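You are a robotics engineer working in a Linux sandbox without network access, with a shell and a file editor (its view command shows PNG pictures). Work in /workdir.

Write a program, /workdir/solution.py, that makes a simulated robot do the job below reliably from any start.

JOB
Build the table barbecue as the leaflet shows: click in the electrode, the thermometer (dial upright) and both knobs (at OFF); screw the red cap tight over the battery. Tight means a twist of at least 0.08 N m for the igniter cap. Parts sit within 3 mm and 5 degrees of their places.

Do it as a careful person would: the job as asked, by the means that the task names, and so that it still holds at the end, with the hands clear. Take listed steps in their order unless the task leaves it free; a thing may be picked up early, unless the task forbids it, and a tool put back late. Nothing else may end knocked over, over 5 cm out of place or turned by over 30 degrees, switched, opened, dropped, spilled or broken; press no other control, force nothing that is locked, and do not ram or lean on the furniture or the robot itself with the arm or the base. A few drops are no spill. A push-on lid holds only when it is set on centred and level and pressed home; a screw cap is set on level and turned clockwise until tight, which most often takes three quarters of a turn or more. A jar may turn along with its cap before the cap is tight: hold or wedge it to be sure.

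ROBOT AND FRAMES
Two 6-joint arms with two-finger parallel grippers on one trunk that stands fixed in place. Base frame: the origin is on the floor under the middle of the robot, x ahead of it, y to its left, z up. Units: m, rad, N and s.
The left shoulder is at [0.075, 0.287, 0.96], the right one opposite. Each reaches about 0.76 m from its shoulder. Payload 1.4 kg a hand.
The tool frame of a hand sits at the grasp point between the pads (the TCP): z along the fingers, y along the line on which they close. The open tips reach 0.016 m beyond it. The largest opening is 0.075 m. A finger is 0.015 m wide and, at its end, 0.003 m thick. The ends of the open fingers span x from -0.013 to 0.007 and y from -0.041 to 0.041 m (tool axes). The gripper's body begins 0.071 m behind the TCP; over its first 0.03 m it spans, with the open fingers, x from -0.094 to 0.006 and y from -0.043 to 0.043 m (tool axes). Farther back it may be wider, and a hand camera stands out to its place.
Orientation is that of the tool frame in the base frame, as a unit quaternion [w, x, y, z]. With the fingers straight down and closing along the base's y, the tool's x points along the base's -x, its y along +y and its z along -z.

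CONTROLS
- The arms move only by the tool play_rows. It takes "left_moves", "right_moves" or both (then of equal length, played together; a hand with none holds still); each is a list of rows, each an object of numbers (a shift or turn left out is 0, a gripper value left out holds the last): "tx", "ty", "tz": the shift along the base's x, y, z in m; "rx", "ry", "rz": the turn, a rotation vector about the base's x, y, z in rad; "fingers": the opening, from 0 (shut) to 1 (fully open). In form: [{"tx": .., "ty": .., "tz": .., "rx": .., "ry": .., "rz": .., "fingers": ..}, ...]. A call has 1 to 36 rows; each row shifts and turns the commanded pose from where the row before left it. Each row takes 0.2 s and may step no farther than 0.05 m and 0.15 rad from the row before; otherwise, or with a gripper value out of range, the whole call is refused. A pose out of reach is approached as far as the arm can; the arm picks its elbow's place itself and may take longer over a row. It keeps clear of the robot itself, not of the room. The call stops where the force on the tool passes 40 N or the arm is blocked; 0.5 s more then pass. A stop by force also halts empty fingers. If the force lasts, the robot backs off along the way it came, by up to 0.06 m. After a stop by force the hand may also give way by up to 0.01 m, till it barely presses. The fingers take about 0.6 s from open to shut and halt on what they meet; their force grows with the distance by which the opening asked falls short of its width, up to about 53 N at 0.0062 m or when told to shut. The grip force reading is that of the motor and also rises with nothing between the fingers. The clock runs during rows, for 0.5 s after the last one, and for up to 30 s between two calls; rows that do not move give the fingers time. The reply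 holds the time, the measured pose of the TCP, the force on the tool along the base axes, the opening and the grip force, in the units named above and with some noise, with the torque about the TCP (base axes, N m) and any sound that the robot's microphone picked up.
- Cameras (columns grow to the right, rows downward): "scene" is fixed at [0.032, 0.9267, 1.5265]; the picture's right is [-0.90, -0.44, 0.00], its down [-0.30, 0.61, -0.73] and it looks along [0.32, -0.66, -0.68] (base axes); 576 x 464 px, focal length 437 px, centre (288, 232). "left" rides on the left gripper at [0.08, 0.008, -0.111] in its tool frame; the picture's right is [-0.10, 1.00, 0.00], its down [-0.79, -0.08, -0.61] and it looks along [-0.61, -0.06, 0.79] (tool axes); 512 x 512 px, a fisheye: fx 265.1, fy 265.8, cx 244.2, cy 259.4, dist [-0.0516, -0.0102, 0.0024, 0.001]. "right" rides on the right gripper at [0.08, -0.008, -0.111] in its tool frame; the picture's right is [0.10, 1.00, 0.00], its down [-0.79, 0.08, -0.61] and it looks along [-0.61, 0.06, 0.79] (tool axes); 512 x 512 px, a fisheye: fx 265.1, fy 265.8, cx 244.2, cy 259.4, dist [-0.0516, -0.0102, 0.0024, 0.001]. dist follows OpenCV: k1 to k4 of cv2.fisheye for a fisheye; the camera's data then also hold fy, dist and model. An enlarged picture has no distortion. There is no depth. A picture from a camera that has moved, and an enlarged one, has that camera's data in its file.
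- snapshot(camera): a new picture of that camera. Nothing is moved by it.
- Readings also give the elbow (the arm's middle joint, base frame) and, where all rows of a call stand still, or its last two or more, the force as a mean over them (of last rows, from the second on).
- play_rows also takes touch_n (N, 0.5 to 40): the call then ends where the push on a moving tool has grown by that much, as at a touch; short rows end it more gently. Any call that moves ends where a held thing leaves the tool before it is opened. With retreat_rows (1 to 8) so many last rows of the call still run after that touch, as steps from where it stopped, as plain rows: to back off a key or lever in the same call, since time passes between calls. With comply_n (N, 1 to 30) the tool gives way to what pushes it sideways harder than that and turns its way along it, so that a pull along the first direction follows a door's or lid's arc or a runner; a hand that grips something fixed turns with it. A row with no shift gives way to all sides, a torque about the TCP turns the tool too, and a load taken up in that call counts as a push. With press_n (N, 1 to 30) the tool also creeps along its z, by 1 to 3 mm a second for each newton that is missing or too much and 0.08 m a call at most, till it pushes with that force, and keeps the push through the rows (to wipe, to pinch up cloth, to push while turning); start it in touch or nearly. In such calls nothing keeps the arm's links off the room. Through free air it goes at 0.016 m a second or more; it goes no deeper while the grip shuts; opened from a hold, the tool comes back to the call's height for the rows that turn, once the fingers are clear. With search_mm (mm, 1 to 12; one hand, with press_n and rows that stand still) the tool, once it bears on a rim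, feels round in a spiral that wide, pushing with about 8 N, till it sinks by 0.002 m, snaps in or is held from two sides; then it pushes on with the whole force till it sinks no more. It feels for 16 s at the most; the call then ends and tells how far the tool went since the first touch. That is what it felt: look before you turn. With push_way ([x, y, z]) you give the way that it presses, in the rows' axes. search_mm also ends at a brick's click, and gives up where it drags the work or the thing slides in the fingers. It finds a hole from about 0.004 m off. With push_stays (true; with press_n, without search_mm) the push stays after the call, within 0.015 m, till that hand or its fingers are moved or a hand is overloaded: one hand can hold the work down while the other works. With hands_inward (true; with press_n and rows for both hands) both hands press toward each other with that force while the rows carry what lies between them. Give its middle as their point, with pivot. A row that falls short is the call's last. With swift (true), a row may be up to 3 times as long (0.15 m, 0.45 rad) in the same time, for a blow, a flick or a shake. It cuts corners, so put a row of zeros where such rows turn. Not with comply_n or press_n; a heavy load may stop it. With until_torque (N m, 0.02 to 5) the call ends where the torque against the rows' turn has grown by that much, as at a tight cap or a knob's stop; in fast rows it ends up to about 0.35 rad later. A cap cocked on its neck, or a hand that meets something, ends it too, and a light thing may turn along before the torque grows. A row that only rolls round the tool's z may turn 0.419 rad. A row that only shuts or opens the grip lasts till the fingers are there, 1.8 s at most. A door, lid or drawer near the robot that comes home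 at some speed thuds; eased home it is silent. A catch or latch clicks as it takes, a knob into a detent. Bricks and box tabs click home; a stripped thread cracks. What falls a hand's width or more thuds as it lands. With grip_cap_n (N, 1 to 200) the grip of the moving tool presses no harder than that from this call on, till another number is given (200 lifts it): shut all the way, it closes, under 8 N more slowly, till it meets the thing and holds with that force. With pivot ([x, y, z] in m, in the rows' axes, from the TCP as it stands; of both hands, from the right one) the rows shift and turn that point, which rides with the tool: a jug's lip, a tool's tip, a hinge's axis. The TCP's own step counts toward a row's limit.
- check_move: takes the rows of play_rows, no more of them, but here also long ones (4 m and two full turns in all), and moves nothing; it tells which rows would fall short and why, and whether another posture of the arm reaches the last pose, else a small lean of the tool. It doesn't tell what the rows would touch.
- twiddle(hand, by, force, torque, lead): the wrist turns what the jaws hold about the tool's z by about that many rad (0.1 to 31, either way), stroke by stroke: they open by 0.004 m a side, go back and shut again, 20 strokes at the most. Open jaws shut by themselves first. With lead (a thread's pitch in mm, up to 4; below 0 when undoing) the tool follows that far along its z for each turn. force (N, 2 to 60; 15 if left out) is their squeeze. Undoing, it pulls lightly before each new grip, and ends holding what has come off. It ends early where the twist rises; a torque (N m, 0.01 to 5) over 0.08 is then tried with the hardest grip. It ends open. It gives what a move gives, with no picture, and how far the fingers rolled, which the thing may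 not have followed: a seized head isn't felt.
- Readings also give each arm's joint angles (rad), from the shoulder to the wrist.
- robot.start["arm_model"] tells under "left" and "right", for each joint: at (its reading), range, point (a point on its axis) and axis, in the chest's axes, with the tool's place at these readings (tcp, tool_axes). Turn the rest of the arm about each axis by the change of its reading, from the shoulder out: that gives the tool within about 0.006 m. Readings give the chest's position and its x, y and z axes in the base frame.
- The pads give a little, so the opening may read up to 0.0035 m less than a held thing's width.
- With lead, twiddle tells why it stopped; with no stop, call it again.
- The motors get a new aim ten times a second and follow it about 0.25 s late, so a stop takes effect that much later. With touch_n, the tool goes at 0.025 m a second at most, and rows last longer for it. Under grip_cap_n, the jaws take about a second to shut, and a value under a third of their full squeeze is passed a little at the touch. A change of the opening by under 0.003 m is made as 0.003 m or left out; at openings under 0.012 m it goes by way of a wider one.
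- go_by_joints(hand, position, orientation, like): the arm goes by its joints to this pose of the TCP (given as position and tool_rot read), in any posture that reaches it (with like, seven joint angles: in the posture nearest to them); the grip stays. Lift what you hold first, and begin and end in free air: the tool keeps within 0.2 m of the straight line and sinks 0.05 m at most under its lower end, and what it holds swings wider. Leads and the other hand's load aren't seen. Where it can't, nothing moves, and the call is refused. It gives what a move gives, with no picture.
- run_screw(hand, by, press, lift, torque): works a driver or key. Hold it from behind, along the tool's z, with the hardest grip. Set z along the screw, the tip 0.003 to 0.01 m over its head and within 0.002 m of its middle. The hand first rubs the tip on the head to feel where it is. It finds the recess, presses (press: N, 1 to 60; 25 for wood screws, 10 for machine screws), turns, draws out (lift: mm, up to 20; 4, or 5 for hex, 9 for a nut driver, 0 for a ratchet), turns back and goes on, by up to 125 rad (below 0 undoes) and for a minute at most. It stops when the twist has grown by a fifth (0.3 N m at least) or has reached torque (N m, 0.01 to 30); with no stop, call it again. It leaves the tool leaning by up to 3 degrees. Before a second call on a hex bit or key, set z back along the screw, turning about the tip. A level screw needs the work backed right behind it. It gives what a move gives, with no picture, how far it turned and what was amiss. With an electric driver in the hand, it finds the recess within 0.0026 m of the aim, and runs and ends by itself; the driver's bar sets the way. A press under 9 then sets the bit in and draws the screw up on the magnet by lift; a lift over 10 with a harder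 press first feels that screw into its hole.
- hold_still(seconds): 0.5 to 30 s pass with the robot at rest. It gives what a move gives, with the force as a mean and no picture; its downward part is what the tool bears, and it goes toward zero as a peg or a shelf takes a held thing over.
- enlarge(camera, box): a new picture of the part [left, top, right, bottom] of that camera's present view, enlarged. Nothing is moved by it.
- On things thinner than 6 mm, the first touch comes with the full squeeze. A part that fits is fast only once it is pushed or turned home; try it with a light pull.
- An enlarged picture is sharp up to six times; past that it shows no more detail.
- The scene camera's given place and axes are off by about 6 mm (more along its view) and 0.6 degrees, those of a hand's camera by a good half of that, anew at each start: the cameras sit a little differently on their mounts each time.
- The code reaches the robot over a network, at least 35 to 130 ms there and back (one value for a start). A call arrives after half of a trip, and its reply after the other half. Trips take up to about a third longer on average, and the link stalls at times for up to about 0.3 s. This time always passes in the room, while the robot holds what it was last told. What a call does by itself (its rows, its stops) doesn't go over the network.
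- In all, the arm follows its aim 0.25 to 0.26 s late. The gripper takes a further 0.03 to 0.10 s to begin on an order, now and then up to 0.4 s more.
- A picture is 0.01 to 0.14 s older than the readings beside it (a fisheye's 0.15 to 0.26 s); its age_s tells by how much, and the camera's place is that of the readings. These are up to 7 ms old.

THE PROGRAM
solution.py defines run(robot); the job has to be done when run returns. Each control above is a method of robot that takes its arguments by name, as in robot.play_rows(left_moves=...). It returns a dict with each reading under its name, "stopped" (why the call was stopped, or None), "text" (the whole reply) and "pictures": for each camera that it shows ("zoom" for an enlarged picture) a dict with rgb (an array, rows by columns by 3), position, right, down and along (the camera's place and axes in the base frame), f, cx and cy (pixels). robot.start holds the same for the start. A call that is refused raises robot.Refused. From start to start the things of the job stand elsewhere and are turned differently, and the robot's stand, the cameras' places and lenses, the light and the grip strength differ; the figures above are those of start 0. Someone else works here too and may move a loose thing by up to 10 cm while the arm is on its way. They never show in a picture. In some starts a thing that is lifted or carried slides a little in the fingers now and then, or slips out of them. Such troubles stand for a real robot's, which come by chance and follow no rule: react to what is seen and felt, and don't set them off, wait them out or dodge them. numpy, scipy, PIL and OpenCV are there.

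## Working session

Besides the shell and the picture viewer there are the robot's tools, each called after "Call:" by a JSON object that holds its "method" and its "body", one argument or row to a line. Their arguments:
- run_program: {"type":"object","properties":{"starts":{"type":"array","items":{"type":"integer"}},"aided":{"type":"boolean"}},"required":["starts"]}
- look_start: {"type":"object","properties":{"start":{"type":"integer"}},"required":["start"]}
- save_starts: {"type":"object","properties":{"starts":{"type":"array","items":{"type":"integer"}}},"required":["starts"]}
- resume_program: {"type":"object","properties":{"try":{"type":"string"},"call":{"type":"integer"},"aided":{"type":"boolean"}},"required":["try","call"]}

Start 0 reads:
time_s: 0.0
left_position: [0.2642, 0.0766, 1.0125]
left_tool_rot: [0.005, 0.005, 1.0, 0.0]
left_force: [-1.1, 0.5, -0.3]
left_wrist_torque: [0.0, -0.01, -0.05]
left_finger_gap: 0.075
left_gripper_force: 0.0
left_joint angles: [0.738, 0.241, 0.0, 1.424, 1.47, 1.578, 0.728]
left_elbow: [0.121, 0.2439, 1.2162]
right_position: [0.2786, -0.1822, 1.0135]
right_tool_rot: [-0.004, -0.005, 1.0, 0.001]
right_force: [0.8, -0.7, -0.2]
right_wrist_torque: [-0.03, -0.02, 0.0]
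right_finger_gap: 0.075
right_gripper_force: 0.1
right_joint angles: [0.421, 0.07, 0.0, 1.621, 1.456, 1.566, 0.408]
right_elbow: [0.095, -0.284, 1.223]
chest position: [0.0001, -0.0, 0.96]
chest axes: [[1.0, 0.0004, 0.0], [-0.0004, 1.0, 0.0], [0.0, 0.0, 1.0]]
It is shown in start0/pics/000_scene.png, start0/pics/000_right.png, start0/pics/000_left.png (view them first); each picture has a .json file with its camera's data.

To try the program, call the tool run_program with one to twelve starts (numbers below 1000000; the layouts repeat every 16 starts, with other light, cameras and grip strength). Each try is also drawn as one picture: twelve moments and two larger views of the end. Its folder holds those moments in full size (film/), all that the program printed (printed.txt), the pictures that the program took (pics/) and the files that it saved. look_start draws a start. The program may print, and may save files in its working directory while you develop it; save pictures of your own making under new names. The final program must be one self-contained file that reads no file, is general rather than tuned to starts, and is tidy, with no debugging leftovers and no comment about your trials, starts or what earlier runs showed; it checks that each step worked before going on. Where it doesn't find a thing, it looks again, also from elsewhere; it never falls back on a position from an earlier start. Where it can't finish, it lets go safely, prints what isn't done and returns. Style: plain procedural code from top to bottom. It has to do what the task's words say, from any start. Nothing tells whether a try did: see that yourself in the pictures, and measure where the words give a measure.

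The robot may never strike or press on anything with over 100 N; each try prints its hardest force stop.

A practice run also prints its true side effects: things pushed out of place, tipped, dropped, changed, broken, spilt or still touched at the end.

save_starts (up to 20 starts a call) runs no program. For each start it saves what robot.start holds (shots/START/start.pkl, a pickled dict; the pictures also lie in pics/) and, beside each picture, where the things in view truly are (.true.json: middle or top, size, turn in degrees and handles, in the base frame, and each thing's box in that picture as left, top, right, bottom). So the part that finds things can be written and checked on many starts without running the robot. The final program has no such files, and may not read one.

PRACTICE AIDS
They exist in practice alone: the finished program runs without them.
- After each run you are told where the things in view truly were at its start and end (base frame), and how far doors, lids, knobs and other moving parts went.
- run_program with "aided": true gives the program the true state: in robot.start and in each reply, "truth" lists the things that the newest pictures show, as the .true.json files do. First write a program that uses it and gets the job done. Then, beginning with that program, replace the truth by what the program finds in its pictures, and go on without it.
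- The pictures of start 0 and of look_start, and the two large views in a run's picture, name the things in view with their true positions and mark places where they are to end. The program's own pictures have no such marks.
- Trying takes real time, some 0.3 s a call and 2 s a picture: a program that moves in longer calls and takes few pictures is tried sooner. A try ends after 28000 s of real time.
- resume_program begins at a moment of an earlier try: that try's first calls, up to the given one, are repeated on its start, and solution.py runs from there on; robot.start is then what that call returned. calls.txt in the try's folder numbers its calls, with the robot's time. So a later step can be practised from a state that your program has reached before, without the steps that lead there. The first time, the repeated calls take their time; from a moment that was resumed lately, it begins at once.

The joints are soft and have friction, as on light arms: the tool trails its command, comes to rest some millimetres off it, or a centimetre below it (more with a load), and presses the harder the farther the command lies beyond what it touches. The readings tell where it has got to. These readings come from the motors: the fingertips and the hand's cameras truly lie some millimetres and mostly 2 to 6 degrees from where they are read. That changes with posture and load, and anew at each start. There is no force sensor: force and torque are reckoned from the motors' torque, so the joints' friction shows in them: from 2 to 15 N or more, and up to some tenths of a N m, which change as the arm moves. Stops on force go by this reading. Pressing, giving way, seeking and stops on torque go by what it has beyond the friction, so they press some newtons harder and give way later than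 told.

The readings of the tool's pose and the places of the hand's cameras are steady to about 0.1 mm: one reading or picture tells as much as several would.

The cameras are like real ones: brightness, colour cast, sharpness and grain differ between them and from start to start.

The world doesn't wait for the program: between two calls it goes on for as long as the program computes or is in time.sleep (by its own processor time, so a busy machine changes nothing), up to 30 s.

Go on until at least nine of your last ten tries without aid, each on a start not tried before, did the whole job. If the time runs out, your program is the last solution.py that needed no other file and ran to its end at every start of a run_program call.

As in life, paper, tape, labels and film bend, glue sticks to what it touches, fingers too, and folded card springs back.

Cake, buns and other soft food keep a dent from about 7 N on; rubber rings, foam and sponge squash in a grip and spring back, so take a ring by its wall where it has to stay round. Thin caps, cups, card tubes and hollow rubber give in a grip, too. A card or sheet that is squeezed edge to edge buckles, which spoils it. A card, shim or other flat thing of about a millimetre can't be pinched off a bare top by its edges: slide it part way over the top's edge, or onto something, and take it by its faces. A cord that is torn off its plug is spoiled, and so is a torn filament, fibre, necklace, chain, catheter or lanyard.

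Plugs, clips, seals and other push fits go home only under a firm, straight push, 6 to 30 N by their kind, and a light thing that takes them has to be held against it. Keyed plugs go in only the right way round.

```bash
cd /workdir; ls -laR . | head -60; nproc; free -g; python3 -c "import numpy, scipy, cv2, PIL; print(numpy.__version__, scipy.__version__, cv2.__version__, PIL.__version__)"; python3 --version
```

```text
.:
total 16
drwxr-xr-x  4 agent agent 4096 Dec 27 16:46 .
drwxr-xr-x 22 root  root  4096 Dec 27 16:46 ..
drwxr-xr-x  2 agent agent 4096 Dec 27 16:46 pics
drwxr-xr-x  3 agent agent 4096 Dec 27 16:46 start0

./pics:
total 8
drwxr-xr-x 2 agent agent 4096 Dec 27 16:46 .
drwxr-xr-x 4 agent agent 4096 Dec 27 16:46 ..

./start0:
total 12
drwxr-xr-x 3 agent agent 4096 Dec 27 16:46 .
drwxr-xr-x 4 agent agent 4096 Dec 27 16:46 ..
drwxr-xr-x 2 agent agent 4096 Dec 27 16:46 pics

./start0/pics:
total 1156
drwxr-xr-x 2 agent agent   4096 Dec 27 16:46 .
drwxr-xr-x 3 agent agent   4096 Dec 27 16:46 ..
-rw-r--r-- 1 agent agent    275 Jan  1  1970 000_left.json
-rw-r--r-- 1 agent agent 343568 Jan  1  1970 000_left.png
-rw-r--r-- 1 agent agent    273 Jan  1  1970 000_right.json
-rw-r--r-- 1 agent agent 360142 Jan  1  1970 000_right.png
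-rw-r--r-- 1 agent agent    196 Jan  1  1970 000_scene.json
-rw-r--r-- 1 agent agent 457096 Jan  1  1970 000_scene.png
2
               total        used        free      shared  buff/cache   available
Mem:               3           0           3           0           0           3
Swap:              0           0           0
2.3.5 1.16.1 4.12.0 12.3.0
Python 3.13.15
```

View /workdir/start0/pics/000_scene.png

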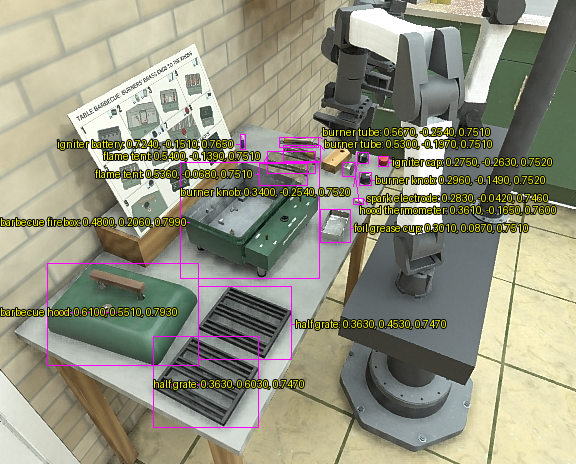

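View /workdir/start0/pics/000_right.png

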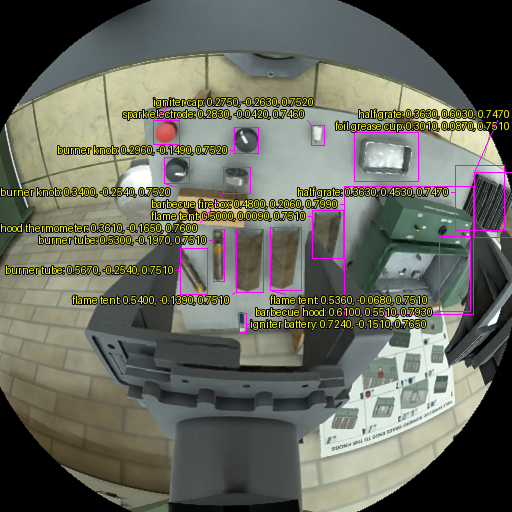

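View /workdir/start0/pics/000_left.png

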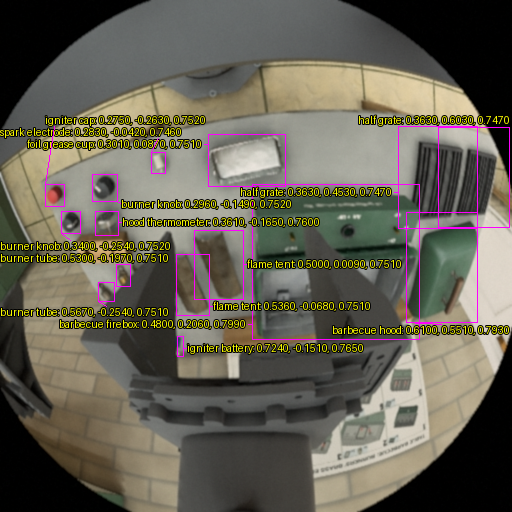

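Call:
{"method": "save_starts", "body": {
  "starts": [0,1,2,3,4,5,6,7,8,9,10,11,12,13,14,15]
}}

```text
shots/0: start.pkl, pics/000_scene.true.json, pics/000_right.true.json, pics/000_left.true.json
shots/1: start.pkl, pics/000_scene.true.json, pics/000_right.true.json, pics/000_left.true.json
shots/2: start.pkl, pics/000_scene.true.json, pics/000_right.true.json, pics/000_left.true.json
shots/3: start.pkl, pics/000_scene.true.json, pics/000_right.true.json, pics/000_left.true.json
shots/4: start.pkl, pics/000_scene.true.json, pics/000_right.true.json, pics/000_left.true.json
shots/5: start.pkl, pics/000_scene.true.json, pics/000_right.true.json, pics/000_left.true.json
shots/6: start.pkl, pics/000_scene.true.json, pics/000_right.true.json, pics/000_left.true.json
shots/7: start.pkl, pics/000_scene.true.json, pics/000_right.true.json, pics/000_left.true.json
shots/8: start.pkl, pics/000_scene.true.json, pics/000_right.true.json, pics/000_left.true.json
shots/9: start.pkl, pics/000_scene.true.json, pics/000_right.true.json, pics/000_left.true.json
shots/10: start.pkl, pics/000_scene.true.json, pics/000_right.true.json, pics/000_left.true.json
shots/11: start.pkl, pics/000_scene.true.json, pics/000_right.true.json, pics/000_left.true.json
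shots/12: start.pkl, pics/000_scene.true.json, pics/000_right.true.json, pics/000_left.true.json
shots/13: start.pkl, pics/000_scene.true.json, pics/000_right.true.json, pics/000_left.true.json
shots/14: start.pkl, pics/000_scene.true.json, pics/000_right.true.json, pics/000_left.true.json
shots/15: start.pkl, pics/000_scene.true.json, pics/000_right.true.json, pics/000_left.true.json
```

```bash
cd /workdir; cat start0/pics/*.json; echo; ls shots/0 shots/0/pics; cat shots/0/pics/*scene*.true.json
```

```text
{"position": [0.1812, 0.0842, 1.1232], "right": [0.1068, 0.9943, 0.0002], "down": [0.7791, -0.0838, 0.6213], "along": [0.6177, -0.0662, -0.7836], "f": 265.1, "cx": 244.2, "cy": 259.4, "fy": 265.8, "dist": [-0.0516, -0.0102, 0.0024, 0.001], "model": "fisheye", "age_s": 0.178}{"position": [0.1994, -0.1918, 1.1249], "right": [-0.1091, 0.994, 0.0026], "down": [0.7902, 0.0851, 0.607], "along": [0.6032, 0.0683, -0.7948], "f": 265.1, "cx": 244.2, "cy": 259.4, "fy": 265.8, "dist": [-0.0516, -0.0102, 0.0024, 0.001], "model": "fisheye", "age_s": 0.238}{"position": [0.032, 0.9267, 1.5265], "right": [-0.8964, -0.4432, 0.0], "down": [-0.302, 0.6107, -0.732], "along": [0.3244, -0.6562, -0.6813], "f": 437.1, "cx": 288.0, "cy": 232.0, "age_s": 0.022}
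shots/0:
pics
start.pkl

shots/0/pics:
000_left.json
000_left.png
000_left.true.json
000_right.json
000_right.png
000_right.true.json
000_scene.json
000_scene.png
000_scene.true.json
{"time_s": 0.0, "things": [{"name": "barbecue firebox", "centre": [0.48, 0.206, 0.799], "size": [0.272, 0.243, 0.118], "yaw": -94.0, "tilt": 0, "foot_top_z": [0.74, 0.858], "box": [180, 162, 319, 278]}, {"name": "foil grease cup", "centre": [0.301, 0.087, 0.751], "size": [0.056, 0.099, 0.022], "yaw": 5.0, "tilt": 0, "foot_top_z": [0.74, 0.762], "box": [320, 209, 350, 242]}, {"name": "burner tube", "centre": [0.53, -0.197, 0.751], "size": [0.02, 0.132, 0.023], "yaw": -92.0, "tilt": 0, "foot_top_z": [0.74, 0.763], "box": [283, 145, 320, 161]}, {"name": "burner tube", "centre": [0.567, -0.254, 0.751], "size": [0.02, 0.132, 0.023], "yaw": 107.0, "tilt": 0, "foot_top_z": [0.74, 0.763], "box": [279, 137, 318, 147]}, {"name": "flame tent", "centre": [0.5, 0.009, 0.751], "size": [0.05, 0.148, 0.022], "yaw": -85.0, "tilt": 0, "foot_top_z": [0.74, 0.762]}, {"name": "flame tent", "centre": [0.536, -0.068, 0.751], "size": [0.05, 0.148, 0.022], "yaw": -87.0, "tilt": 0, "foot_top_z": [0.74, 0.762], "box": [259, 163, 307, 185]}, {"name": "flame tent", "centre": [0.54, -0.139, 0.751], "size": [0.05, 0.148, 0.022], "yaw": -90.0, "tilt": 0, "foot_top_z": [0.74, 0.762], "box": [267, 151, 315, 173]}, {"name": "half grate", "centre": [0.363, 0.603, 0.747], "size": [0.124, 0.159, 0.013], "yaw": -91.0, "tilt": 0, "foot_top_z": [0.74, 0.753], "handles": [[0.363, 0.603, 0.748]], "box": [153, 336, 258, 427]}, {"name": "half grate", "centre": [0.363, 0.453, 0.747], "size": [0.124, 0.159, 0.013], "yaw": -90.0, "tilt": 0, "foot_top_z": [0.74, 0.753], "handles": [[0.363, 0.453, 0.748]], "box": [198, 286, 291, 359]}, {"name":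 "igniter battery", "centre": [0.724, -0.151, 0.765], "size": [0.014, 0.014, 0.05], "yaw": -59.0, "tilt": 0, "foot_top_z": [0.74, 0.79], "box": [240, 134, 245, 149]}, {"name": "barbecue hood", "centre": [0.61, 0.551, 0.793], "size": [0.269, 0.179, 0.106], "yaw": -173.0, "tilt": 0, "foot_top_z": [0.74, 0.846], "handles": [[0.612, 0.539, 0.837]], "box": [47, 263, 198, 365]}, {"name": "spark electrode", "centre": [0.283, -0.042, 0.746], "size": [0.012, 0.012, 0.029], "yaw": 0.0, "tilt": 90, "foot_top_z": [0.74, 0.752], "box": [353, 198, 363, 204]}, {"name": "burner knob", "centre": [0.296, -0.149, 0.752], "size": [0.036, 0.034, 0.024], "yaw": 119.0, "tilt": 0, "foot_top_z": [0.74, 0.764], "box": [359, 172, 371, 185]}, {"name": "burner knob", "centre": [0.34, -0.254, 0.752], "size": [0.036, 0.034, 0.024], "yaw": -6.0, "tilt": 0, "foot_top_z": [0.74, 0.764], "box": [357, 152, 368, 163]}, {"name": "igniter cap", "centre": [0.275, -0.263, 0.752], "size": [0.03, 0.03, 0.024], "yaw": 27.0, "tilt": 0, "foot_top_z": [0.74, 0.764], "box": [378, 156, 388, 166]}, {"name": "hood thermometer", "centre": [0.361, -0.165, 0.76], "size": [0.04, 0.04, 0.036], "yaw": -97.0, "tilt": 90, "foot_top_z": [0.732, 0.787], "box": [342, 162, 355, 176]}]}
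```

```bash
cd /workdir; mkdir -p v; python3 -c "
import pickle,json
d=pickle.load(open('shots/0/start.pkl','rb'))
for k,v in d.items():
    if k=='pictures': print(k,{a:list(b) for a,b in v.items()})
    else: print(k,v)
from PIL import Image
im=Image.new('RGB',(4*480,4*387))
for i in range(16):
    im.paste(Image.open(f'shots/{i}/pics/000_scene.png').resize((480,387)),((i%4)*480,(i//4)*387))
im.save('v/all.png')
"
```

```text
stopped None
text time_s: 0.0
left_position: [0.2642, 0.0766, 1.0125]
left_tool_rot: [0.005, 0.005, 1.0, 0.0]
left_force: [-1.1, 0.5, -0.3]
left_wrist_torque: [0.0, -0.01, -0.05]
left_finger_gap: 0.075
left_gripper_force: 0.0
left_joint angles: [0.738, 0.241, 0.0, 1.424, 1.47, 1.578, 0.728]
left_elbow: [0.121, 0.2439, 1.2162]
right_position: [0.2786, -0.1822, 1.0135]
right_tool_rot: [-0.004, -0.005, 1.0, 0.001]
right_force: [0.8, -0.7, -0.2]
right_wrist_torque: [-0.03, -0.02, 0.0]
right_finger_gap: 0.075
right_gripper_force: 0.1
right_joint angles: [0.421, 0.07, 0.0, 1.621, 1.456, 1.566, 0.408]
right_elbow: [0.095, -0.284, 1.223]
chest position: [0.0001, -0.0, 0.96]
chest axes: [[1.0, 0.0004, 0.0], [-0.0004, 1.0, 0.0], [0.0, 0.0, 1.0]]
time_s 0.0
left_position [0.2642, 0.0766, 1.0125]
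left_tool_rot [0.005, 0.005, 1.0, 0.0]
left_force [-1.1, 0.5, -0.3]
left_wrist_torque [0.0, -0.01, -0.05]
left_finger_gap 0.075
left_gripper_force 0.0
left_joint angles [0.738, 0.241, 0.0, 1.424, 1.47, 1.578, 0.728]
left_elbow [0.121, 0.2439, 1.2162]
right_position [0.2786, -0.1822, 1.0135]
right_tool_rot [-0.004, -0.005, 1.0, 0.001]
right_force [0.8, -0.7, -0.2]
right_wrist_torque [-0.03, -0.02, 0.0]
right_finger_gap 0.075
right_gripper_force 0.1
right_joint angles [0.421, 0.07, 0.0, 1.621, 1.456, 1.566, 0.408]
right_elbow [0.095, -0.284, 1.223]
chest position [0.0001, -0.0, 0.96]
chest axes [[1.0, 0.0004, 0.0], [-0.0004, 1.0, 0.0], [0.0, 0.0, 1.0]]
pictures {'scene': ['position', 'right', 'down', 'along', 'f', 'cx', 'cy', 'age_s', 'rgb'], 'right': ['position', 'right', 'down', 'along', 'f', 'cx', 'cy', 'fy', 'dist', 'model', 'age_s', 'rgb'], 'left': ['position', 'right', 'down', 'along', 'f', 'cx', 'cy', 'fy', 'dist', 'model', 'age_s', 'rgb']}
arm_model {'left': {'at': [0.73758, 0.23998, 0.0, 1.42349, 1.46957, 1.57743, 0.72763], 'range': [[-2.58309, 3.01942], [-1.53589, 2.05949], [0.0, 0.0], [0.03491, 3.05433], [-1.53589, 1.53589], [0.03491, 3.10669], [-2.05949, 2.05949]], 'point': [[0.06, 0.3, -0.0409], [0.0748, 0.2865, 0.0], [0.0748, 0.2865, 0.0], [0.1212, 0.2443, 0.2564], [0.3059, 0.0765, 0.2935], [0.3356, 0.0495, 0.2199], [0.3067, 0.0761, 0.1842]], 'axis': [[0.0, 0.0, -1.0], [0.6726, 0.74, 0.0], [0.0, 0.0, 0.0], [0.6726, 0.74, 0.0], [0.6726, 0.74, 0.0], [0.74, -0.6725, 0.0086], [-0.0109, 0.0008, 0.9999]], 'slides': [False, False, False, False, False, False, False], 'tcp': [0.2642, 0.0764, 0.0527], 'tool_axes': [[-0.9999, 0.01, -0.0109], [0.01, 1.0, -0.0007], [0.0109, -0.0008, -0.9999]]}, 'right': {'at': [0.41975, 0.07051, 0.0, 1.62106, 1.45595, 1.56573, 0.40911], 'range':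 [[-2.58309, 3.01942], [-1.53589, 2.05949], [0.0, 0.0], [0.03491, 3.05433], [-1.53589, 1.53589], [0.03491, 3.10669], [-2.05949, 2.05949]], 'point': [[0.06, -0.3, -0.0409], [0.0783, -0.2918, 0.0], [0.0783, -0.2918, 0.0], [0.0953, -0.2842, 0.2633], [0.324, -0.1822, 0.2934], [0.3596, -0.1663, 0.2191], [0.3233, -0.1823, 0.1841]], 'axis': [[0.0, 0.0, 1.0], [-0.4076, 0.9132, 0.0], [0.0, 0.0, 0.0], [-0.4076, 0.9132, 0.0], [-0.4076, 0.9132, 0.0], [-0.9131, -0.4076, 0.006], [-0.0075, 0.0021, -1.0]], 'slides': [False, False, False, False, False, False, False], 'tcp': [0.2783, -0.1825, 0.0534], 'tool_axes': [[-0.9999, -0.0107, 0.0075], [-0.0106, 0.9999, 0.0022], [-0.0075, 0.0021, -1.0]]}}
```

View /workdir/v/all.png

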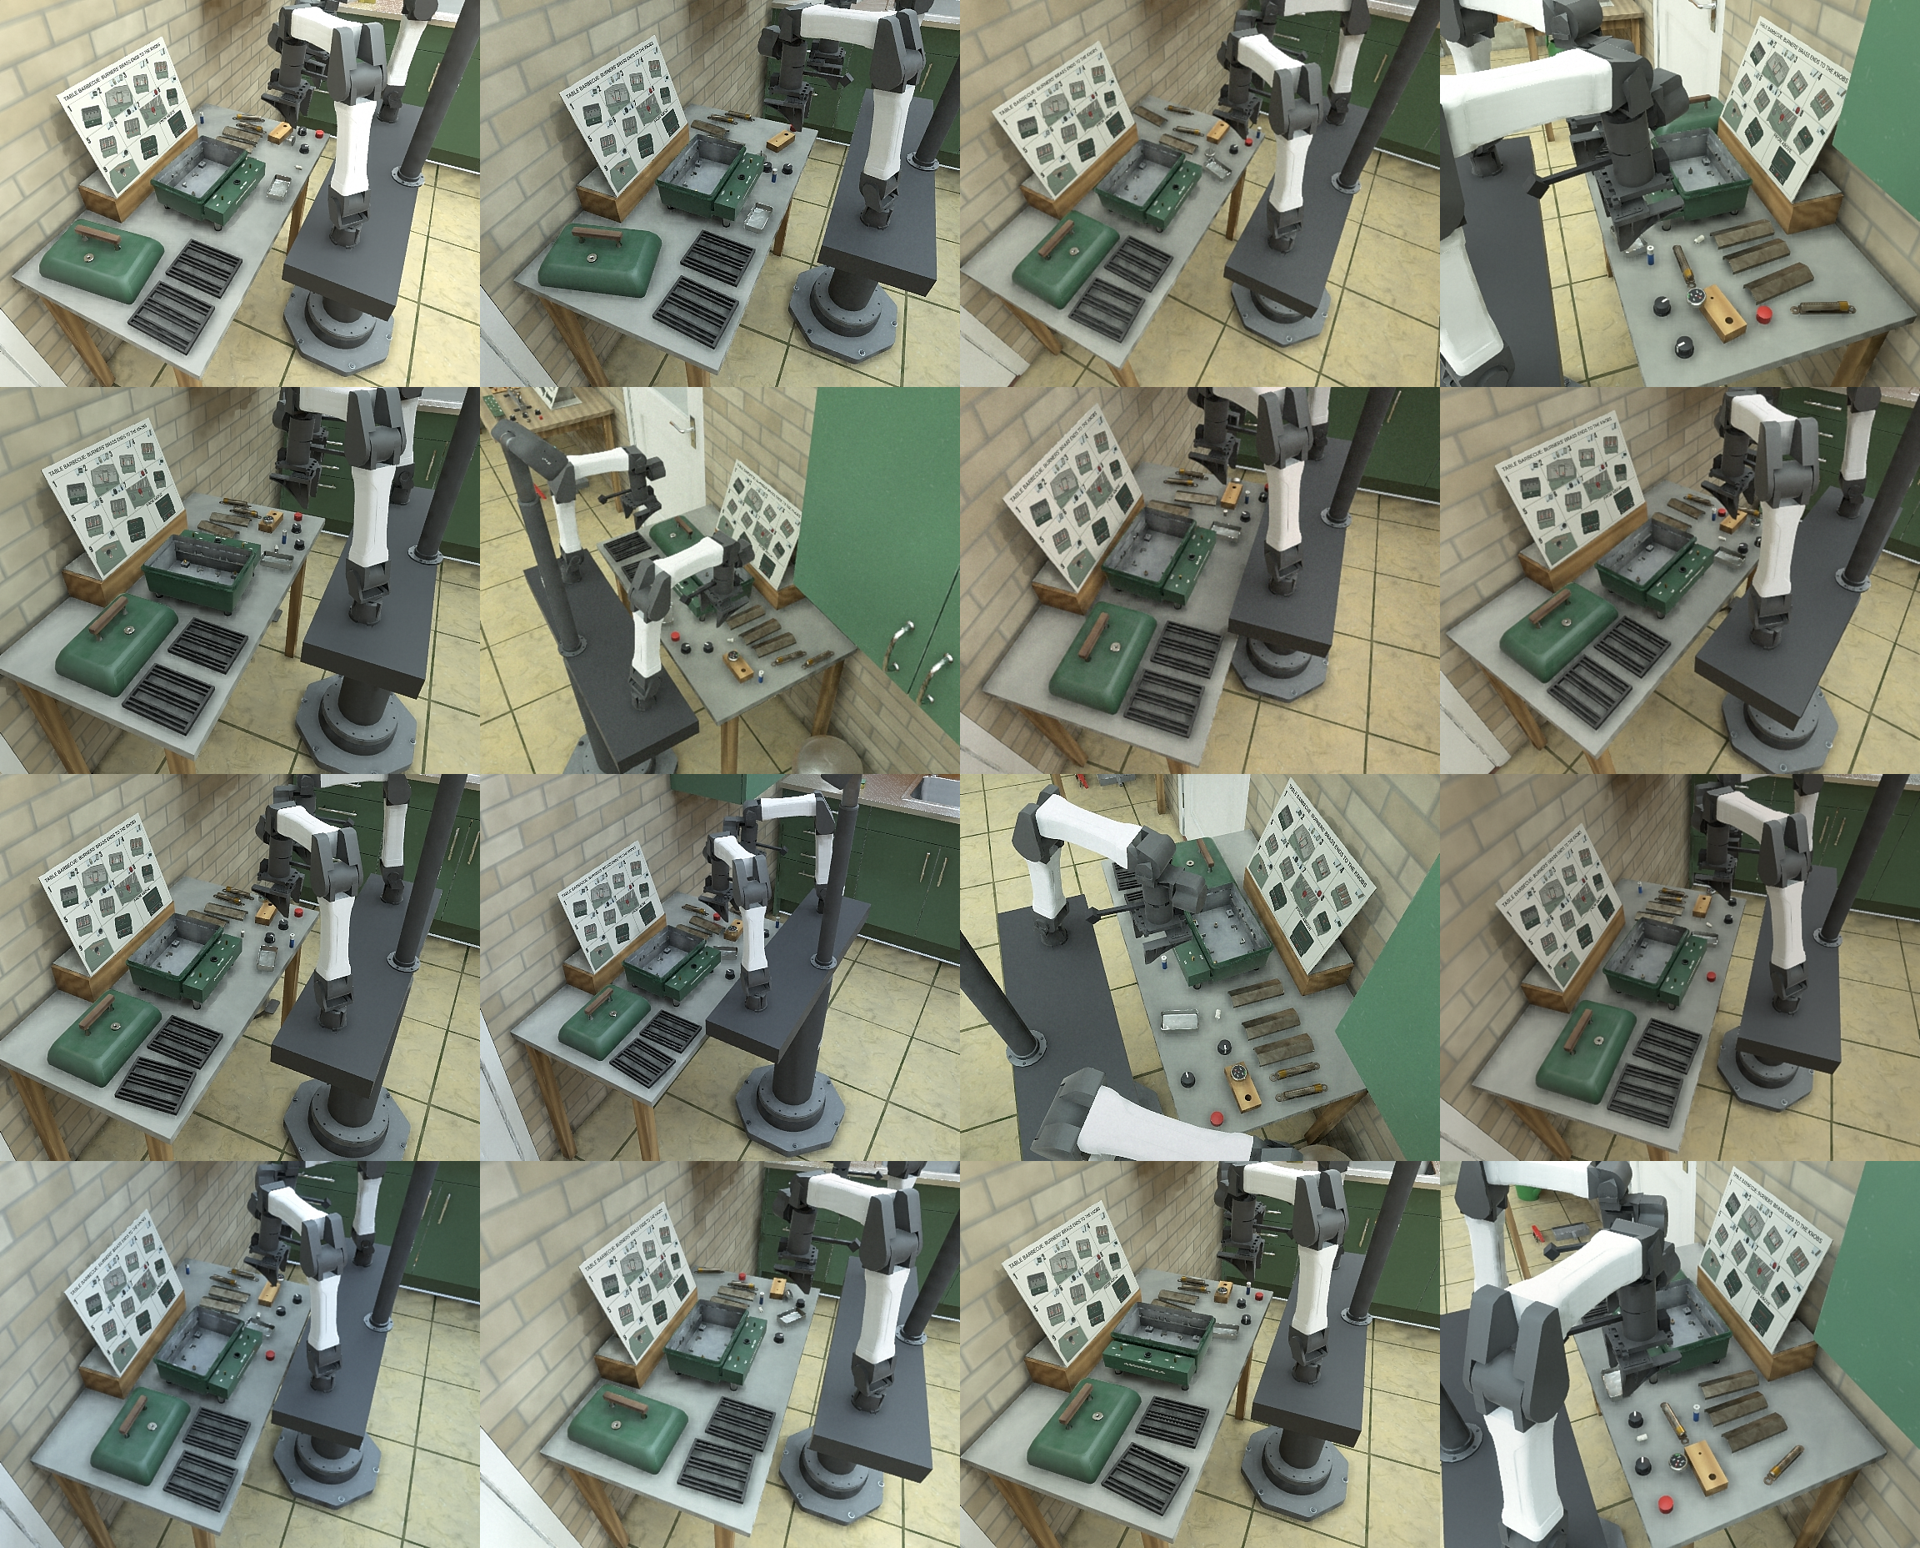

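```bash
cd /workdir; python3 -c "
import json,glob
T={}
for i in range(16):
    seen={}
    for f in glob.glob(f'shots/{i}/pics/*.true.json'):
        for t in json.load(open(f))['things']:
            seen[(t['name'],tuple(t['centre']))]=t
    for (n,c),t in seen.items(): T.setdefault(n,{}).setdefault(i,[]).append(t)
for n in T:
    print(n, set(tuple(t['size']) for i in T[n] for t in T[n][i]), set(tuple(t['foot_top_z']) for i in T[n] for t in T[n][i]))
    print('   ', ' '.join(f'{i}:'+'|'.join('%.2f,%.2f,%d'%(t['centre'][0],t['centre'][1],t['yaw'])+('' if t['tilt']==0 else 't%d'%t['tilt']) for t in T[n][i]) for i in T[n]))
"
cat > solution.py <<'E'
import numpy as np
from PIL import Image
def run(robot):
    r=robot.enlarge(camera="scene", box=[60,35,240,250])
    print(r["text"])
    for b in ([60,60,160,160],[120,35,220,135],[90,130,190,240],[140,100,240,200],[180,160,320,280],[320,130,400,220]):
        r=robot.enlarge(camera="scene", box=b)
    print({k:(v if k!='rgb' else v.shape) for k,v in r["pictures"]["zoom"].items()})
    r=robot.enlarge(camera="right", box=[310,310,460,460])
    print({k:(v if k!='rgb' else v.shape) for k,v in r["pictures"]["zoom"].items()})
    print(r.keys())
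    print(robot.start.get("truth"))
E
```

```text
barbecue firebox {(0.272, 0.243, 0.118)} {(0.74, 0.858)}
    0:0.48,0.21,-94 1:0.52,0.25,-90 2:0.51,0.25,-89 3:0.53,0.20,-89 4:0.51,0.22,3 5:0.49,0.09,-88 6:0.41,0.25,-93 7:0.45,0.21,-89 8:0.53,0.20,-89 9:0.43,0.21,-93 10:0.48,0.21,-87 11:0.45,0.20,-95 12:0.42,0.26,-95 13:0.49,0.17,-90 14:0.48,0.26,-178 15:0.48,0.21,-90
foil grease cup {(0.056, 0.099, 0.022)} {(0.74, 0.762)}
    0:0.30,0.09,5 1:0.35,0.31,-2 2:0.37,0.04,-109 3:0.34,0.08,11 4:0.36,0.04,-85 5:0.30,0.07,155 6:0.28,0.05,-91 7:0.32,-0.00,-88 8:0.35,0.03,-164 9:0.34,0.00,-65 10:0.32,0.01,-106 11:0.35,0.00,-86 12:0.33,0.05,-98 13:0.31,-0.11,-37 14:0.34,0.07,-82 15:0.30,0.12,-1
burner tube {(0.02, 0.132, 0.023)} {(0.74, 0.763)}
    0:0.53,-0.20,-92|0.57,-0.25,107 1:0.66,-0.17,-89|0.61,-0.22,-92 2:0.56,-0.10,-78|0.66,-0.20,100 3:0.44,-0.03,-2|0.67,-0.23,73 4:0.57,-0.21,-92|0.64,-0.26,94 5:0.57,-0.32,-98|0.65,-0.37,-91 6:0.50,-0.16,-83|0.48,-0.22,89 7:0.39,-0.28,-84|0.58,-0.23,96 8:0.61,-0.22,-95|0.60,-0.27,87 9:0.59,-0.20,-89|0.41,-0.27,-100 10:0.55,-0.21,-93|0.54,-0.26,84 11:0.54,-0.20,-85|0.54,-0.24,87 12:0.54,-0.15,-97|0.48,-0.21,86 13:0.54,-0.25,-90|0.71,-0.31,110 14:0.53,-0.15,-84|0.55,-0.20,91 15:0.56,-0.24,-70|0.39,-0.04,3
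flame tent {(0.05, 0.148, 0.022)} {(0.74, 0.762)}
    0:0.50,0.01,-85|0.54,-0.07,-87|0.54,-0.14,-90 1:0.60,0.06,-90|0.59,-0.01,-90|0.68,-0.09,-98 2:0.59,0.06,-97|0.56,-0.02,-90|0.75,-0.11,-100 3:0.61,0.02,-88|0.61,-0.06,-85|0.62,-0.14,-82 4:0.56,0.04,-100|0.61,-0.06,-99|0.60,-0.14,-86 5:0.54,-0.09,-90|0.55,-0.17,-89|0.56,-0.25,-95 6:0.42,0.07,-93|0.49,-0.01,-89|0.42,-0.09,-84 7:0.51,0.01,-95|0.58,-0.06,-90|0.59,-0.16,-95 8:0.54,0.01,-88|0.62,-0.07,-91|0.58,-0.14,-86 9:0.51,0.02,-95|0.51,-0.05,-90|0.49,-0.13,-95 10:0.54,0.03,-92|0.54,-0.07,-91|0.54,-0.15,-92 11:0.54,0.01,-90|0.56,-0.07,-88|0.54,-0.14,-90 12:0.47,0.07,-86|0.50,-0.02,-88|0.49,-0.09,-90 13:0.50,-0.04,-95|0.55,-0.11,-94|0.55,-0.19,-91 14:0.52,0.08,-94|0.56,0.00,-100|0.56,-0.08,-89 15:0.56,0.01,-94|0.54,-0.06,-90|0.55,-0.14,-88
half grate {(0.124, 0.159, 0.013)} {(0.74, 0.753)}
    0:0.36,0.60,-91|0.36,0.45,-90 1:0.39,0.64,86|0.40,0.48,-93 2:0.40,0.64,-86|0.41,0.48,-90 3:0.43,0.60,-174|0.39,0.43,-90 4:0.40,0.60,-91|0.39,0.43,-92 5:0.34,0.49,-88|0.34,0.32,-92 6:0.26,0.63,-90|0.25,0.48,-90 7:0.35,0.59,-90|0.35,0.43,-90 8:0.40,0.58,-82|0.40,0.43,-90 9:0.29,0.59,-96|0.29,0.44,-90 10:0.35,0.59,-93|0.36,0.44,-90 11:0.35,0.59,-90|0.34,0.44,85 12:0.29,0.63,-91|0.30,0.48,-90 13:0.36,0.53,-87|0.34,0.38,-91 14:0.35,0.64,-96|0.35,0.47,-87 15:0.34,0.59,-89|0.36,0.42,-90
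igniter battery {(0.014, 0.014, 0.05)} {(0.74, 0.79)}
    0:0.72,-0.15,-59 1:0.36,0.12,11 2:0.31,-0.21,-51 3:0.38,-0.00,-64 4:0.38,-0.08,-99 5:0.43,-0.34,37 6:0.24,-0.13,52 7:0.47,-0.17,23 8:0.30,-0.07,40 9:0.24,-0.26,33 10:0.33,0.20,124 11:0.68,-0.22,36 12:0.69,-0.15,146 13:0.44,-0.17,-115 14:0.33,-0.20,-67 15:0.44,-0.05,85
barbecue hood {(0.269, 0.179, 0.106)} {(0.74, 0.846)}
    0:0.61,0.55,-173 1:0.67,0.61,-165 2:0.59,0.56,-90 3:0.67,0.55,-178 4:0.59,0.51,-90 5:0.54,0.39,-89 6:0.45,0.56,-90 7:0.54,0.51,-90 8:0.59,0.51,-90 9:0.49,0.51,-90 10:0.55,0.51,-90 11:0.55,0.51,-90 12:0.49,0.56,-90 13:0.62,0.50,178 14:0.55,0.56,-88 15:0.55,0.53,-91
spark electrode {(0.012, 0.012, 0.029)} {(0.74, 0.752), (0.74, 0.769)}
    0:0.28,-0.04,0t90 1:0.49,0.08,27t90 2:0.47,0.08,39t90 3:0.50,0.03,-156t90 4:0.39,-0.04,-65t90 5:0.44,-0.15,-27t90 6:0.30,-0.04,-88 7:0.39,-0.08,-178t90 8:0.47,-0.05,-107 9:0.25,-0.13,-166t90 10:0.42,-0.00,-117t90 11:0.35,-0.08,148t90 12:0.35,-0.02,-79t90 13:0.43,-0.12,-59t90 14:0.46,0.02,-8t90 15:0.30,-0.05,179t90
burner knob {(0.036, 0.034, 0.024)} {(0.74, 0.764)}
    0:0.30,-0.15,119|0.34,-0.25,-6 1:0.40,0.07,-44|0.33,0.05,163 2:0.36,-0.09,151|0.37,-0.21,-19 3:0.36,-0.13,-72|0.38,-0.23,101 4:0.32,-0.08,-126|0.36,-0.17,-132 5:0.29,-0.11,-105|0.36,-0.14,24 6:0.23,-0.04,-112|0.19,-0.16,-11 7:0.30,-0.07,-49|0.27,-0.14,-1 8:0.38,-0.07,76|0.37,-0.15,-133 9:0.26,0.10,-102|0.26,-0.19,-7 10:0.40,-0.09,166|0.29,-0.14,-2 11:0.28,-0.14,98|0.29,-0.25,-63 12:0.28,-0.06,-57|0.25,-0.14,-138 13:0.33,0.02,100|0.30,-0.21,113 14:0.29,-0.02,12|0.33,-0.11,-150 15:0.30,-0.00,-15|0.28,-0.12,-17
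igniter cap {(0.03, 0.03, 0.024)} {(0.74, 0.764)}
    0:0.28,-0.26,27 1:0.38,-0.21,77 2:0.33,-0.15,-179 3:0.55,-0.21,86 4:0.38,-0.25,160 5:0.28,-0.04,129 6:0.19,-0.22,52 7:0.47,-0.21,-9 8:0.35,-0.24,18 9:0.48,-0.20,-6 10:0.32,-0.26,-152 11:0.28,0.17,153 12:0.25,0.16,85 13:0.56,-0.31,-108 14:0.28,-0.18,103 15:0.29,-0.22,-86
hood thermometer {(0.04, 0.04, 0.036)} {(0.744, 0.783), (0.74, 0.775), (0.732, 0.787), (0.719, 0.784), (0.722, 0.781), (0.743, 0.783), (0.74, 0.776), (0.746, 0.781)}
    0:0.36,-0.17,-97t90 1:0.44,0.02,-106t180 2:0.43,-0.03,-31t180 3:0.43,-0.15,93t6 4:0.46,-0.15,-92 5:0.40,-0.24,-90 6:0.30,-0.20,-159t52 7:0.32,-0.20,179 8:0.48,-0.24,32t5 9:0.37,-0.12,-86 10:0.40,-0.18,-89 11:0.39,-0.27,143 12:0.34,-0.22,-65 13:0.36,-0.24,59t52 14:0.41,-0.13,-84 15:0.35,-0.16,6
```

Call:
{"method": "run_program", "body": {
  "starts": [0]
}}

```text
start 0: the program ran to its end; ended at 1 s after 8 calls; force stops 0; side effects: none; picture: runs/002_start0/film.png
truly, at the start (base frame, m): barbecue firebox middle [0.48, 0.206, 0.799], turned -94.0 degrees; foil grease cup middle [0.301, 0.087, 0.751], turned 5.0 degrees; burner tube middle [0.53, -0.197, 0.751], turned -92.0 degrees; burner tube middle [0.567, -0.254, 0.751], turned 107.0 degrees; flame tent middle [0.5, 0.009, 0.751], turned -85.0 degrees; flame tent middle [0.536, -0.068, 0.751], turned -87.0 degrees; flame tent middle [0.54, -0.139, 0.751], turned -90.0 degrees; half grate middle [0.363, 0.603, 0.747], turned -91.0 degrees; half grate middle [0.363, 0.453, 0.747], turned -90.0 degrees; igniter battery middle [0.724, -0.151, 0.765], turned -59.0 degrees; barbecue hood middle [0.61, 0.551, 0.793], turned -173.0 degrees; spark electrode middle [0.283, -0.042, 0.746], turned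 0.0 degrees; burner knob middle [0.296, -0.149, 0.752], turned 119.0 degrees; burner knob middle [0.34, -0.254, 0.752], turned -6.0 degrees; igniter cap middle [0.275, -0.263, 0.752], turned 27.0 degrees; hood thermometer middle [0.361, -0.165, 0.76], turned -97.0 degrees
truly, at the end (base frame, m): barbecue firebox middle [0.48, 0.206, 0.799], turned -94.0 degrees; foil grease cup middle [0.301, 0.087, 0.751], turned 5.0 degrees; burner tube middle [0.53, -0.197, 0.751], turned -92.0 degrees; burner tube middle [0.567, -0.254, 0.751], turned 107.0 degrees; flame tent middle [0.5, 0.009, 0.751], turned -85.0 degrees; flame tent middle [0.536, -0.068, 0.751], turned -87.0 degrees; flame tent middle [0.54, -0.139, 0.751], turned -90.0 degrees; half grate middle [0.363, 0.603, 0.747], turned -91.0 degrees; half grate middle [0.363, 0.453, 0.747], turned -90.0 degrees; igniter battery middle [0.724, -0.151, 0.765], turned -59.0 degrees; barbecue hood middle [0.61, 0.551, 0.793], turned -173.0 degrees; spark electrode middle [0.283, -0.042, 0.746], turned 0.0 degrees; burner knob middle [0.296, -0.149, 0.752], turned 119.0 degrees; burner knob middle [0.34, -0.254, 0.752], turned -6.0 degrees; igniter cap middle [0.275, -0.263, 0.752], turned 27.0 degrees; hood thermometer middle [0.361, -0.165, 0.76], turned -97.0 degrees
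2.16 times; it has an f, cx and cy of its own
{'position': array([0.032 , 0.9267, 1.5265]), 'right': array([-0.8964, -0.4432,  0.    ]), 'down': array([-0.302 ,  0.6107, -0.732 ]), 'along': array([ 0.3244, -0.6562, -0.6813]), 'f': 2253.5, 'cx': -83.2, 'cy': 525.9, 'age_s': 0.038, 'rgb': (464, 576, 3)}
{'position': array([ 0.1993, -0.1919,  1.125 ]), 'right': array([-0.1088,  0.994 ,  0.0028]), 'down': array([0.7902, 0.0848, 0.607 ]), 'along': array([ 0.6032,  0.0683, -0.7947]), 'f': 263.0, 'cx': -52.2, 'cy': -52.2, 'age_s': 0.242, 'rgb': (512, 512, 3)}
dict_keys(['stopped', 'text', '0.99 times; it has an f, cx and cy of its own', 'pictures'])
None
```

```bash
cd /workdir; ls -R runs/002_start0 pics | head -50; cat runs/002_start0/calls.txt
```

```text
pics:

runs/002_start0:
calls.txt
film
film.png
pics
printed.txt
solution.py

runs/002_start0/film:
00_0s.png
01_0s.png
02_0s.png
03_0s.png
04_0s.png
05_0s.png
06_1s.png
07_1s.png
08_1s.png
09_1s.png
10_1s.png
11_1s.png

runs/002_start0/pics:
000_left.json
000_left.png
000_right.json
000_right.png
000_scene.json
000_scene.png
001_zoom.json
001_zoom.png
002_zoom.json
002_zoom.png
003_zoom.json
003_zoom.png
004_zoom.json
004_zoom.png
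005_zoom.json
005_zoom.png
006_zoom.json
006_zoom.png
007_zoom.json
007_zoom.png
008_zoom.json
008_zoom.png
1 0.1 s enlarge
2 0.2 s enlarge
3 0.3 s enlarge
4 0.4 s enlarge
5 0.6 s enlarge
6 0.7 s enlarge
7 0.8 s enlarge
8 0.9 s enlarge
```

Call:
{"method": "look_start", "body": {
  "start": 4
}}

```text
time_s: 0.0
left_position: [0.2604, 0.0876, 1.014]
left_tool_rot: [0.004, 0.005, 1.0, -0.001]
left_force: [0.8, 0.9, 0.3]
left_wrist_torque: [-0.04, 0.03, 0.0]
left_finger_gap: 0.0751
left_gripper_force: 0.1
left_joint angles: [0.719, 0.201, 0.0, 1.466, 1.466, 1.576, 0.709]
left_elbow: [0.1148, 0.2519, 1.219]
right_position: [0.3021, -0.1475, 1.0147]
right_tool_rot: [0.005, -0.005, 1.0, -0.001]
right_force: [0.1, 0.6, 0.7]
right_wrist_torque: [-0.03, -0.01, -0.01]
right_finger_gap: 0.0751
right_gripper_force: 0.0
right_joint angles: [0.494, 0.201, 0.0, 1.464, 1.468, 1.578, 0.483]
right_elbow: [0.1241, -0.266, 1.219]
chest position: [0.0, -0.0003, 0.9602]
chest axes: [[1.0, 0.0004, 0.0], [-0.0004, 1.0, 0.0], [0.0, 0.0, 1.0]]
pictures: runs/003_start4/pics/000_scene.png, runs/003_start4/pics/000_right.png, runs/003_start4/pics/000_left.png
```

```bash
cd /workdir; cat > mont.py <<'E'
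import sys
from PIL import Image, ImageDraw
# mont.py out cols scale files...
out,cols,sc=sys.argv[1],int(sys.argv[2]),float(sys.argv[3]); fs=sys.argv[4:]
ims=[Image.open(f).convert('RGB') for f in fs]
ims=[i.resize((int(i.width*sc),int(i.height*sc)),Image.LANCZOS) for i in ims]
w=max(i.width for i in ims);h=max(i.height for i in ims)
M=Image.new('RGB',(w*cols,h*((len(ims)+cols-1)//cols)))
for k,(i,f) in enumerate(zip(ims,fs)):
    ImageDraw.Draw(i).text((2,2),f.split('/')[-1][:-4],fill=(255,255,0))
    M.paste(i,((k%cols)*w,(k//cols)*h))
M.save(out)
E
python3 mont.py v/a.png 3 1 runs/002_start0/pics/00[2-7]_zoom.png
```

```text
(no output)
```

View /workdir/v/a.png

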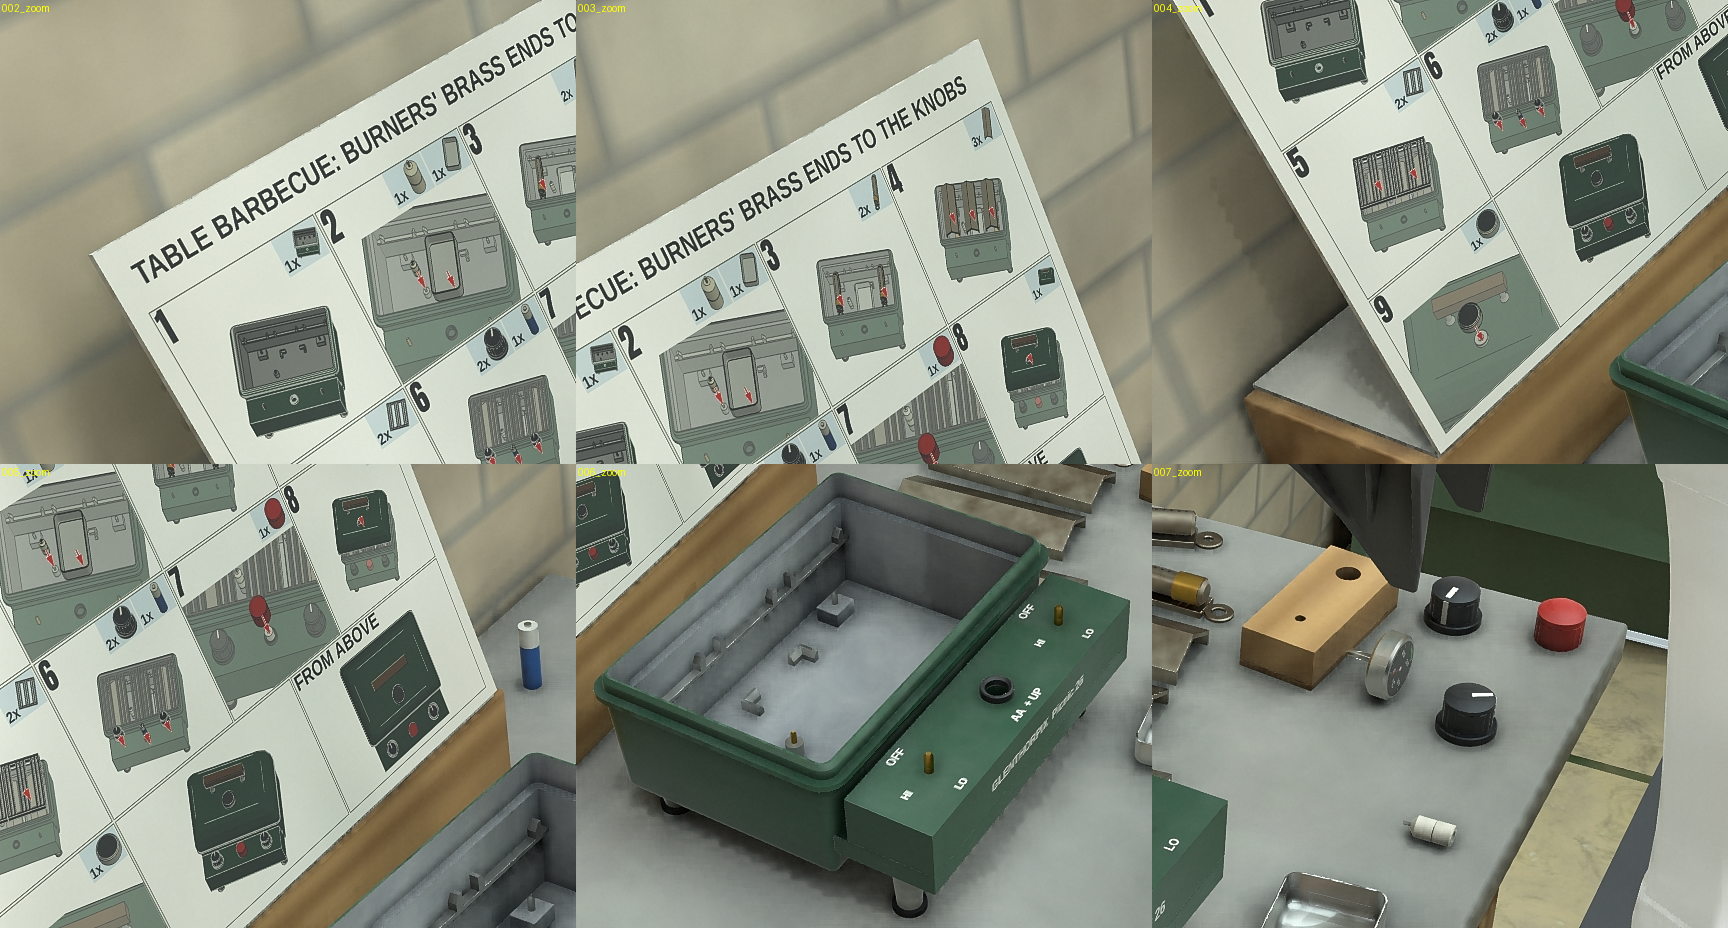

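```bash
cd /workdir; cat > solution.py <<'E'
import numpy as np, os, sys, time
def run(robot):
    print(os.getcwd(), sys.version, os.cpu_count(), os.listdir('.'), os.path.exists('/workdir/mont.py'))
    t=time.time(); a=np.random.rand(600,600); [a@a for _ in range(10)]; print(time.time()-t)
    for b in ([100,70,170,135],[135,55,205,120],[160,40,230,105],[130,115,200,180],[150,95,220,160],[110,160,180,225],[165,125,245,200],[135,145,205,210]):
        r=robot.enlarge(camera="scene", box=b)
    def show(r): print(r["text"]); print(list(r), list(r["pictures"]))
    show(robot.play_rows(left_moves=[{"tx":0.02,"tz":0.0}]*4))
    show(robot.play_rows(left_moves=[{"tx":0.0}]*1))
    for i in range(6):
        r=robot.play_rows(left_moves=[{"ty":0.001}]); print(r["left_position"], r["left_tool_rot"], r["left_force"], r["time_s"])
    for i in range(6):
        r=robot.play_rows(left_moves=[{"tz":-0.001}]); print(r["left_position"], r["left_tool_rot"], r["left_force"], r["time_s"])
    show(robot.check_move(left_moves=[{"tx":0.5}]))
    show(robot.hold_still(seconds=0.5))
    show(robot.snapshot(camera="left"))
    print(robot.start.get("truth"))
E
```

```text
(no output)
```

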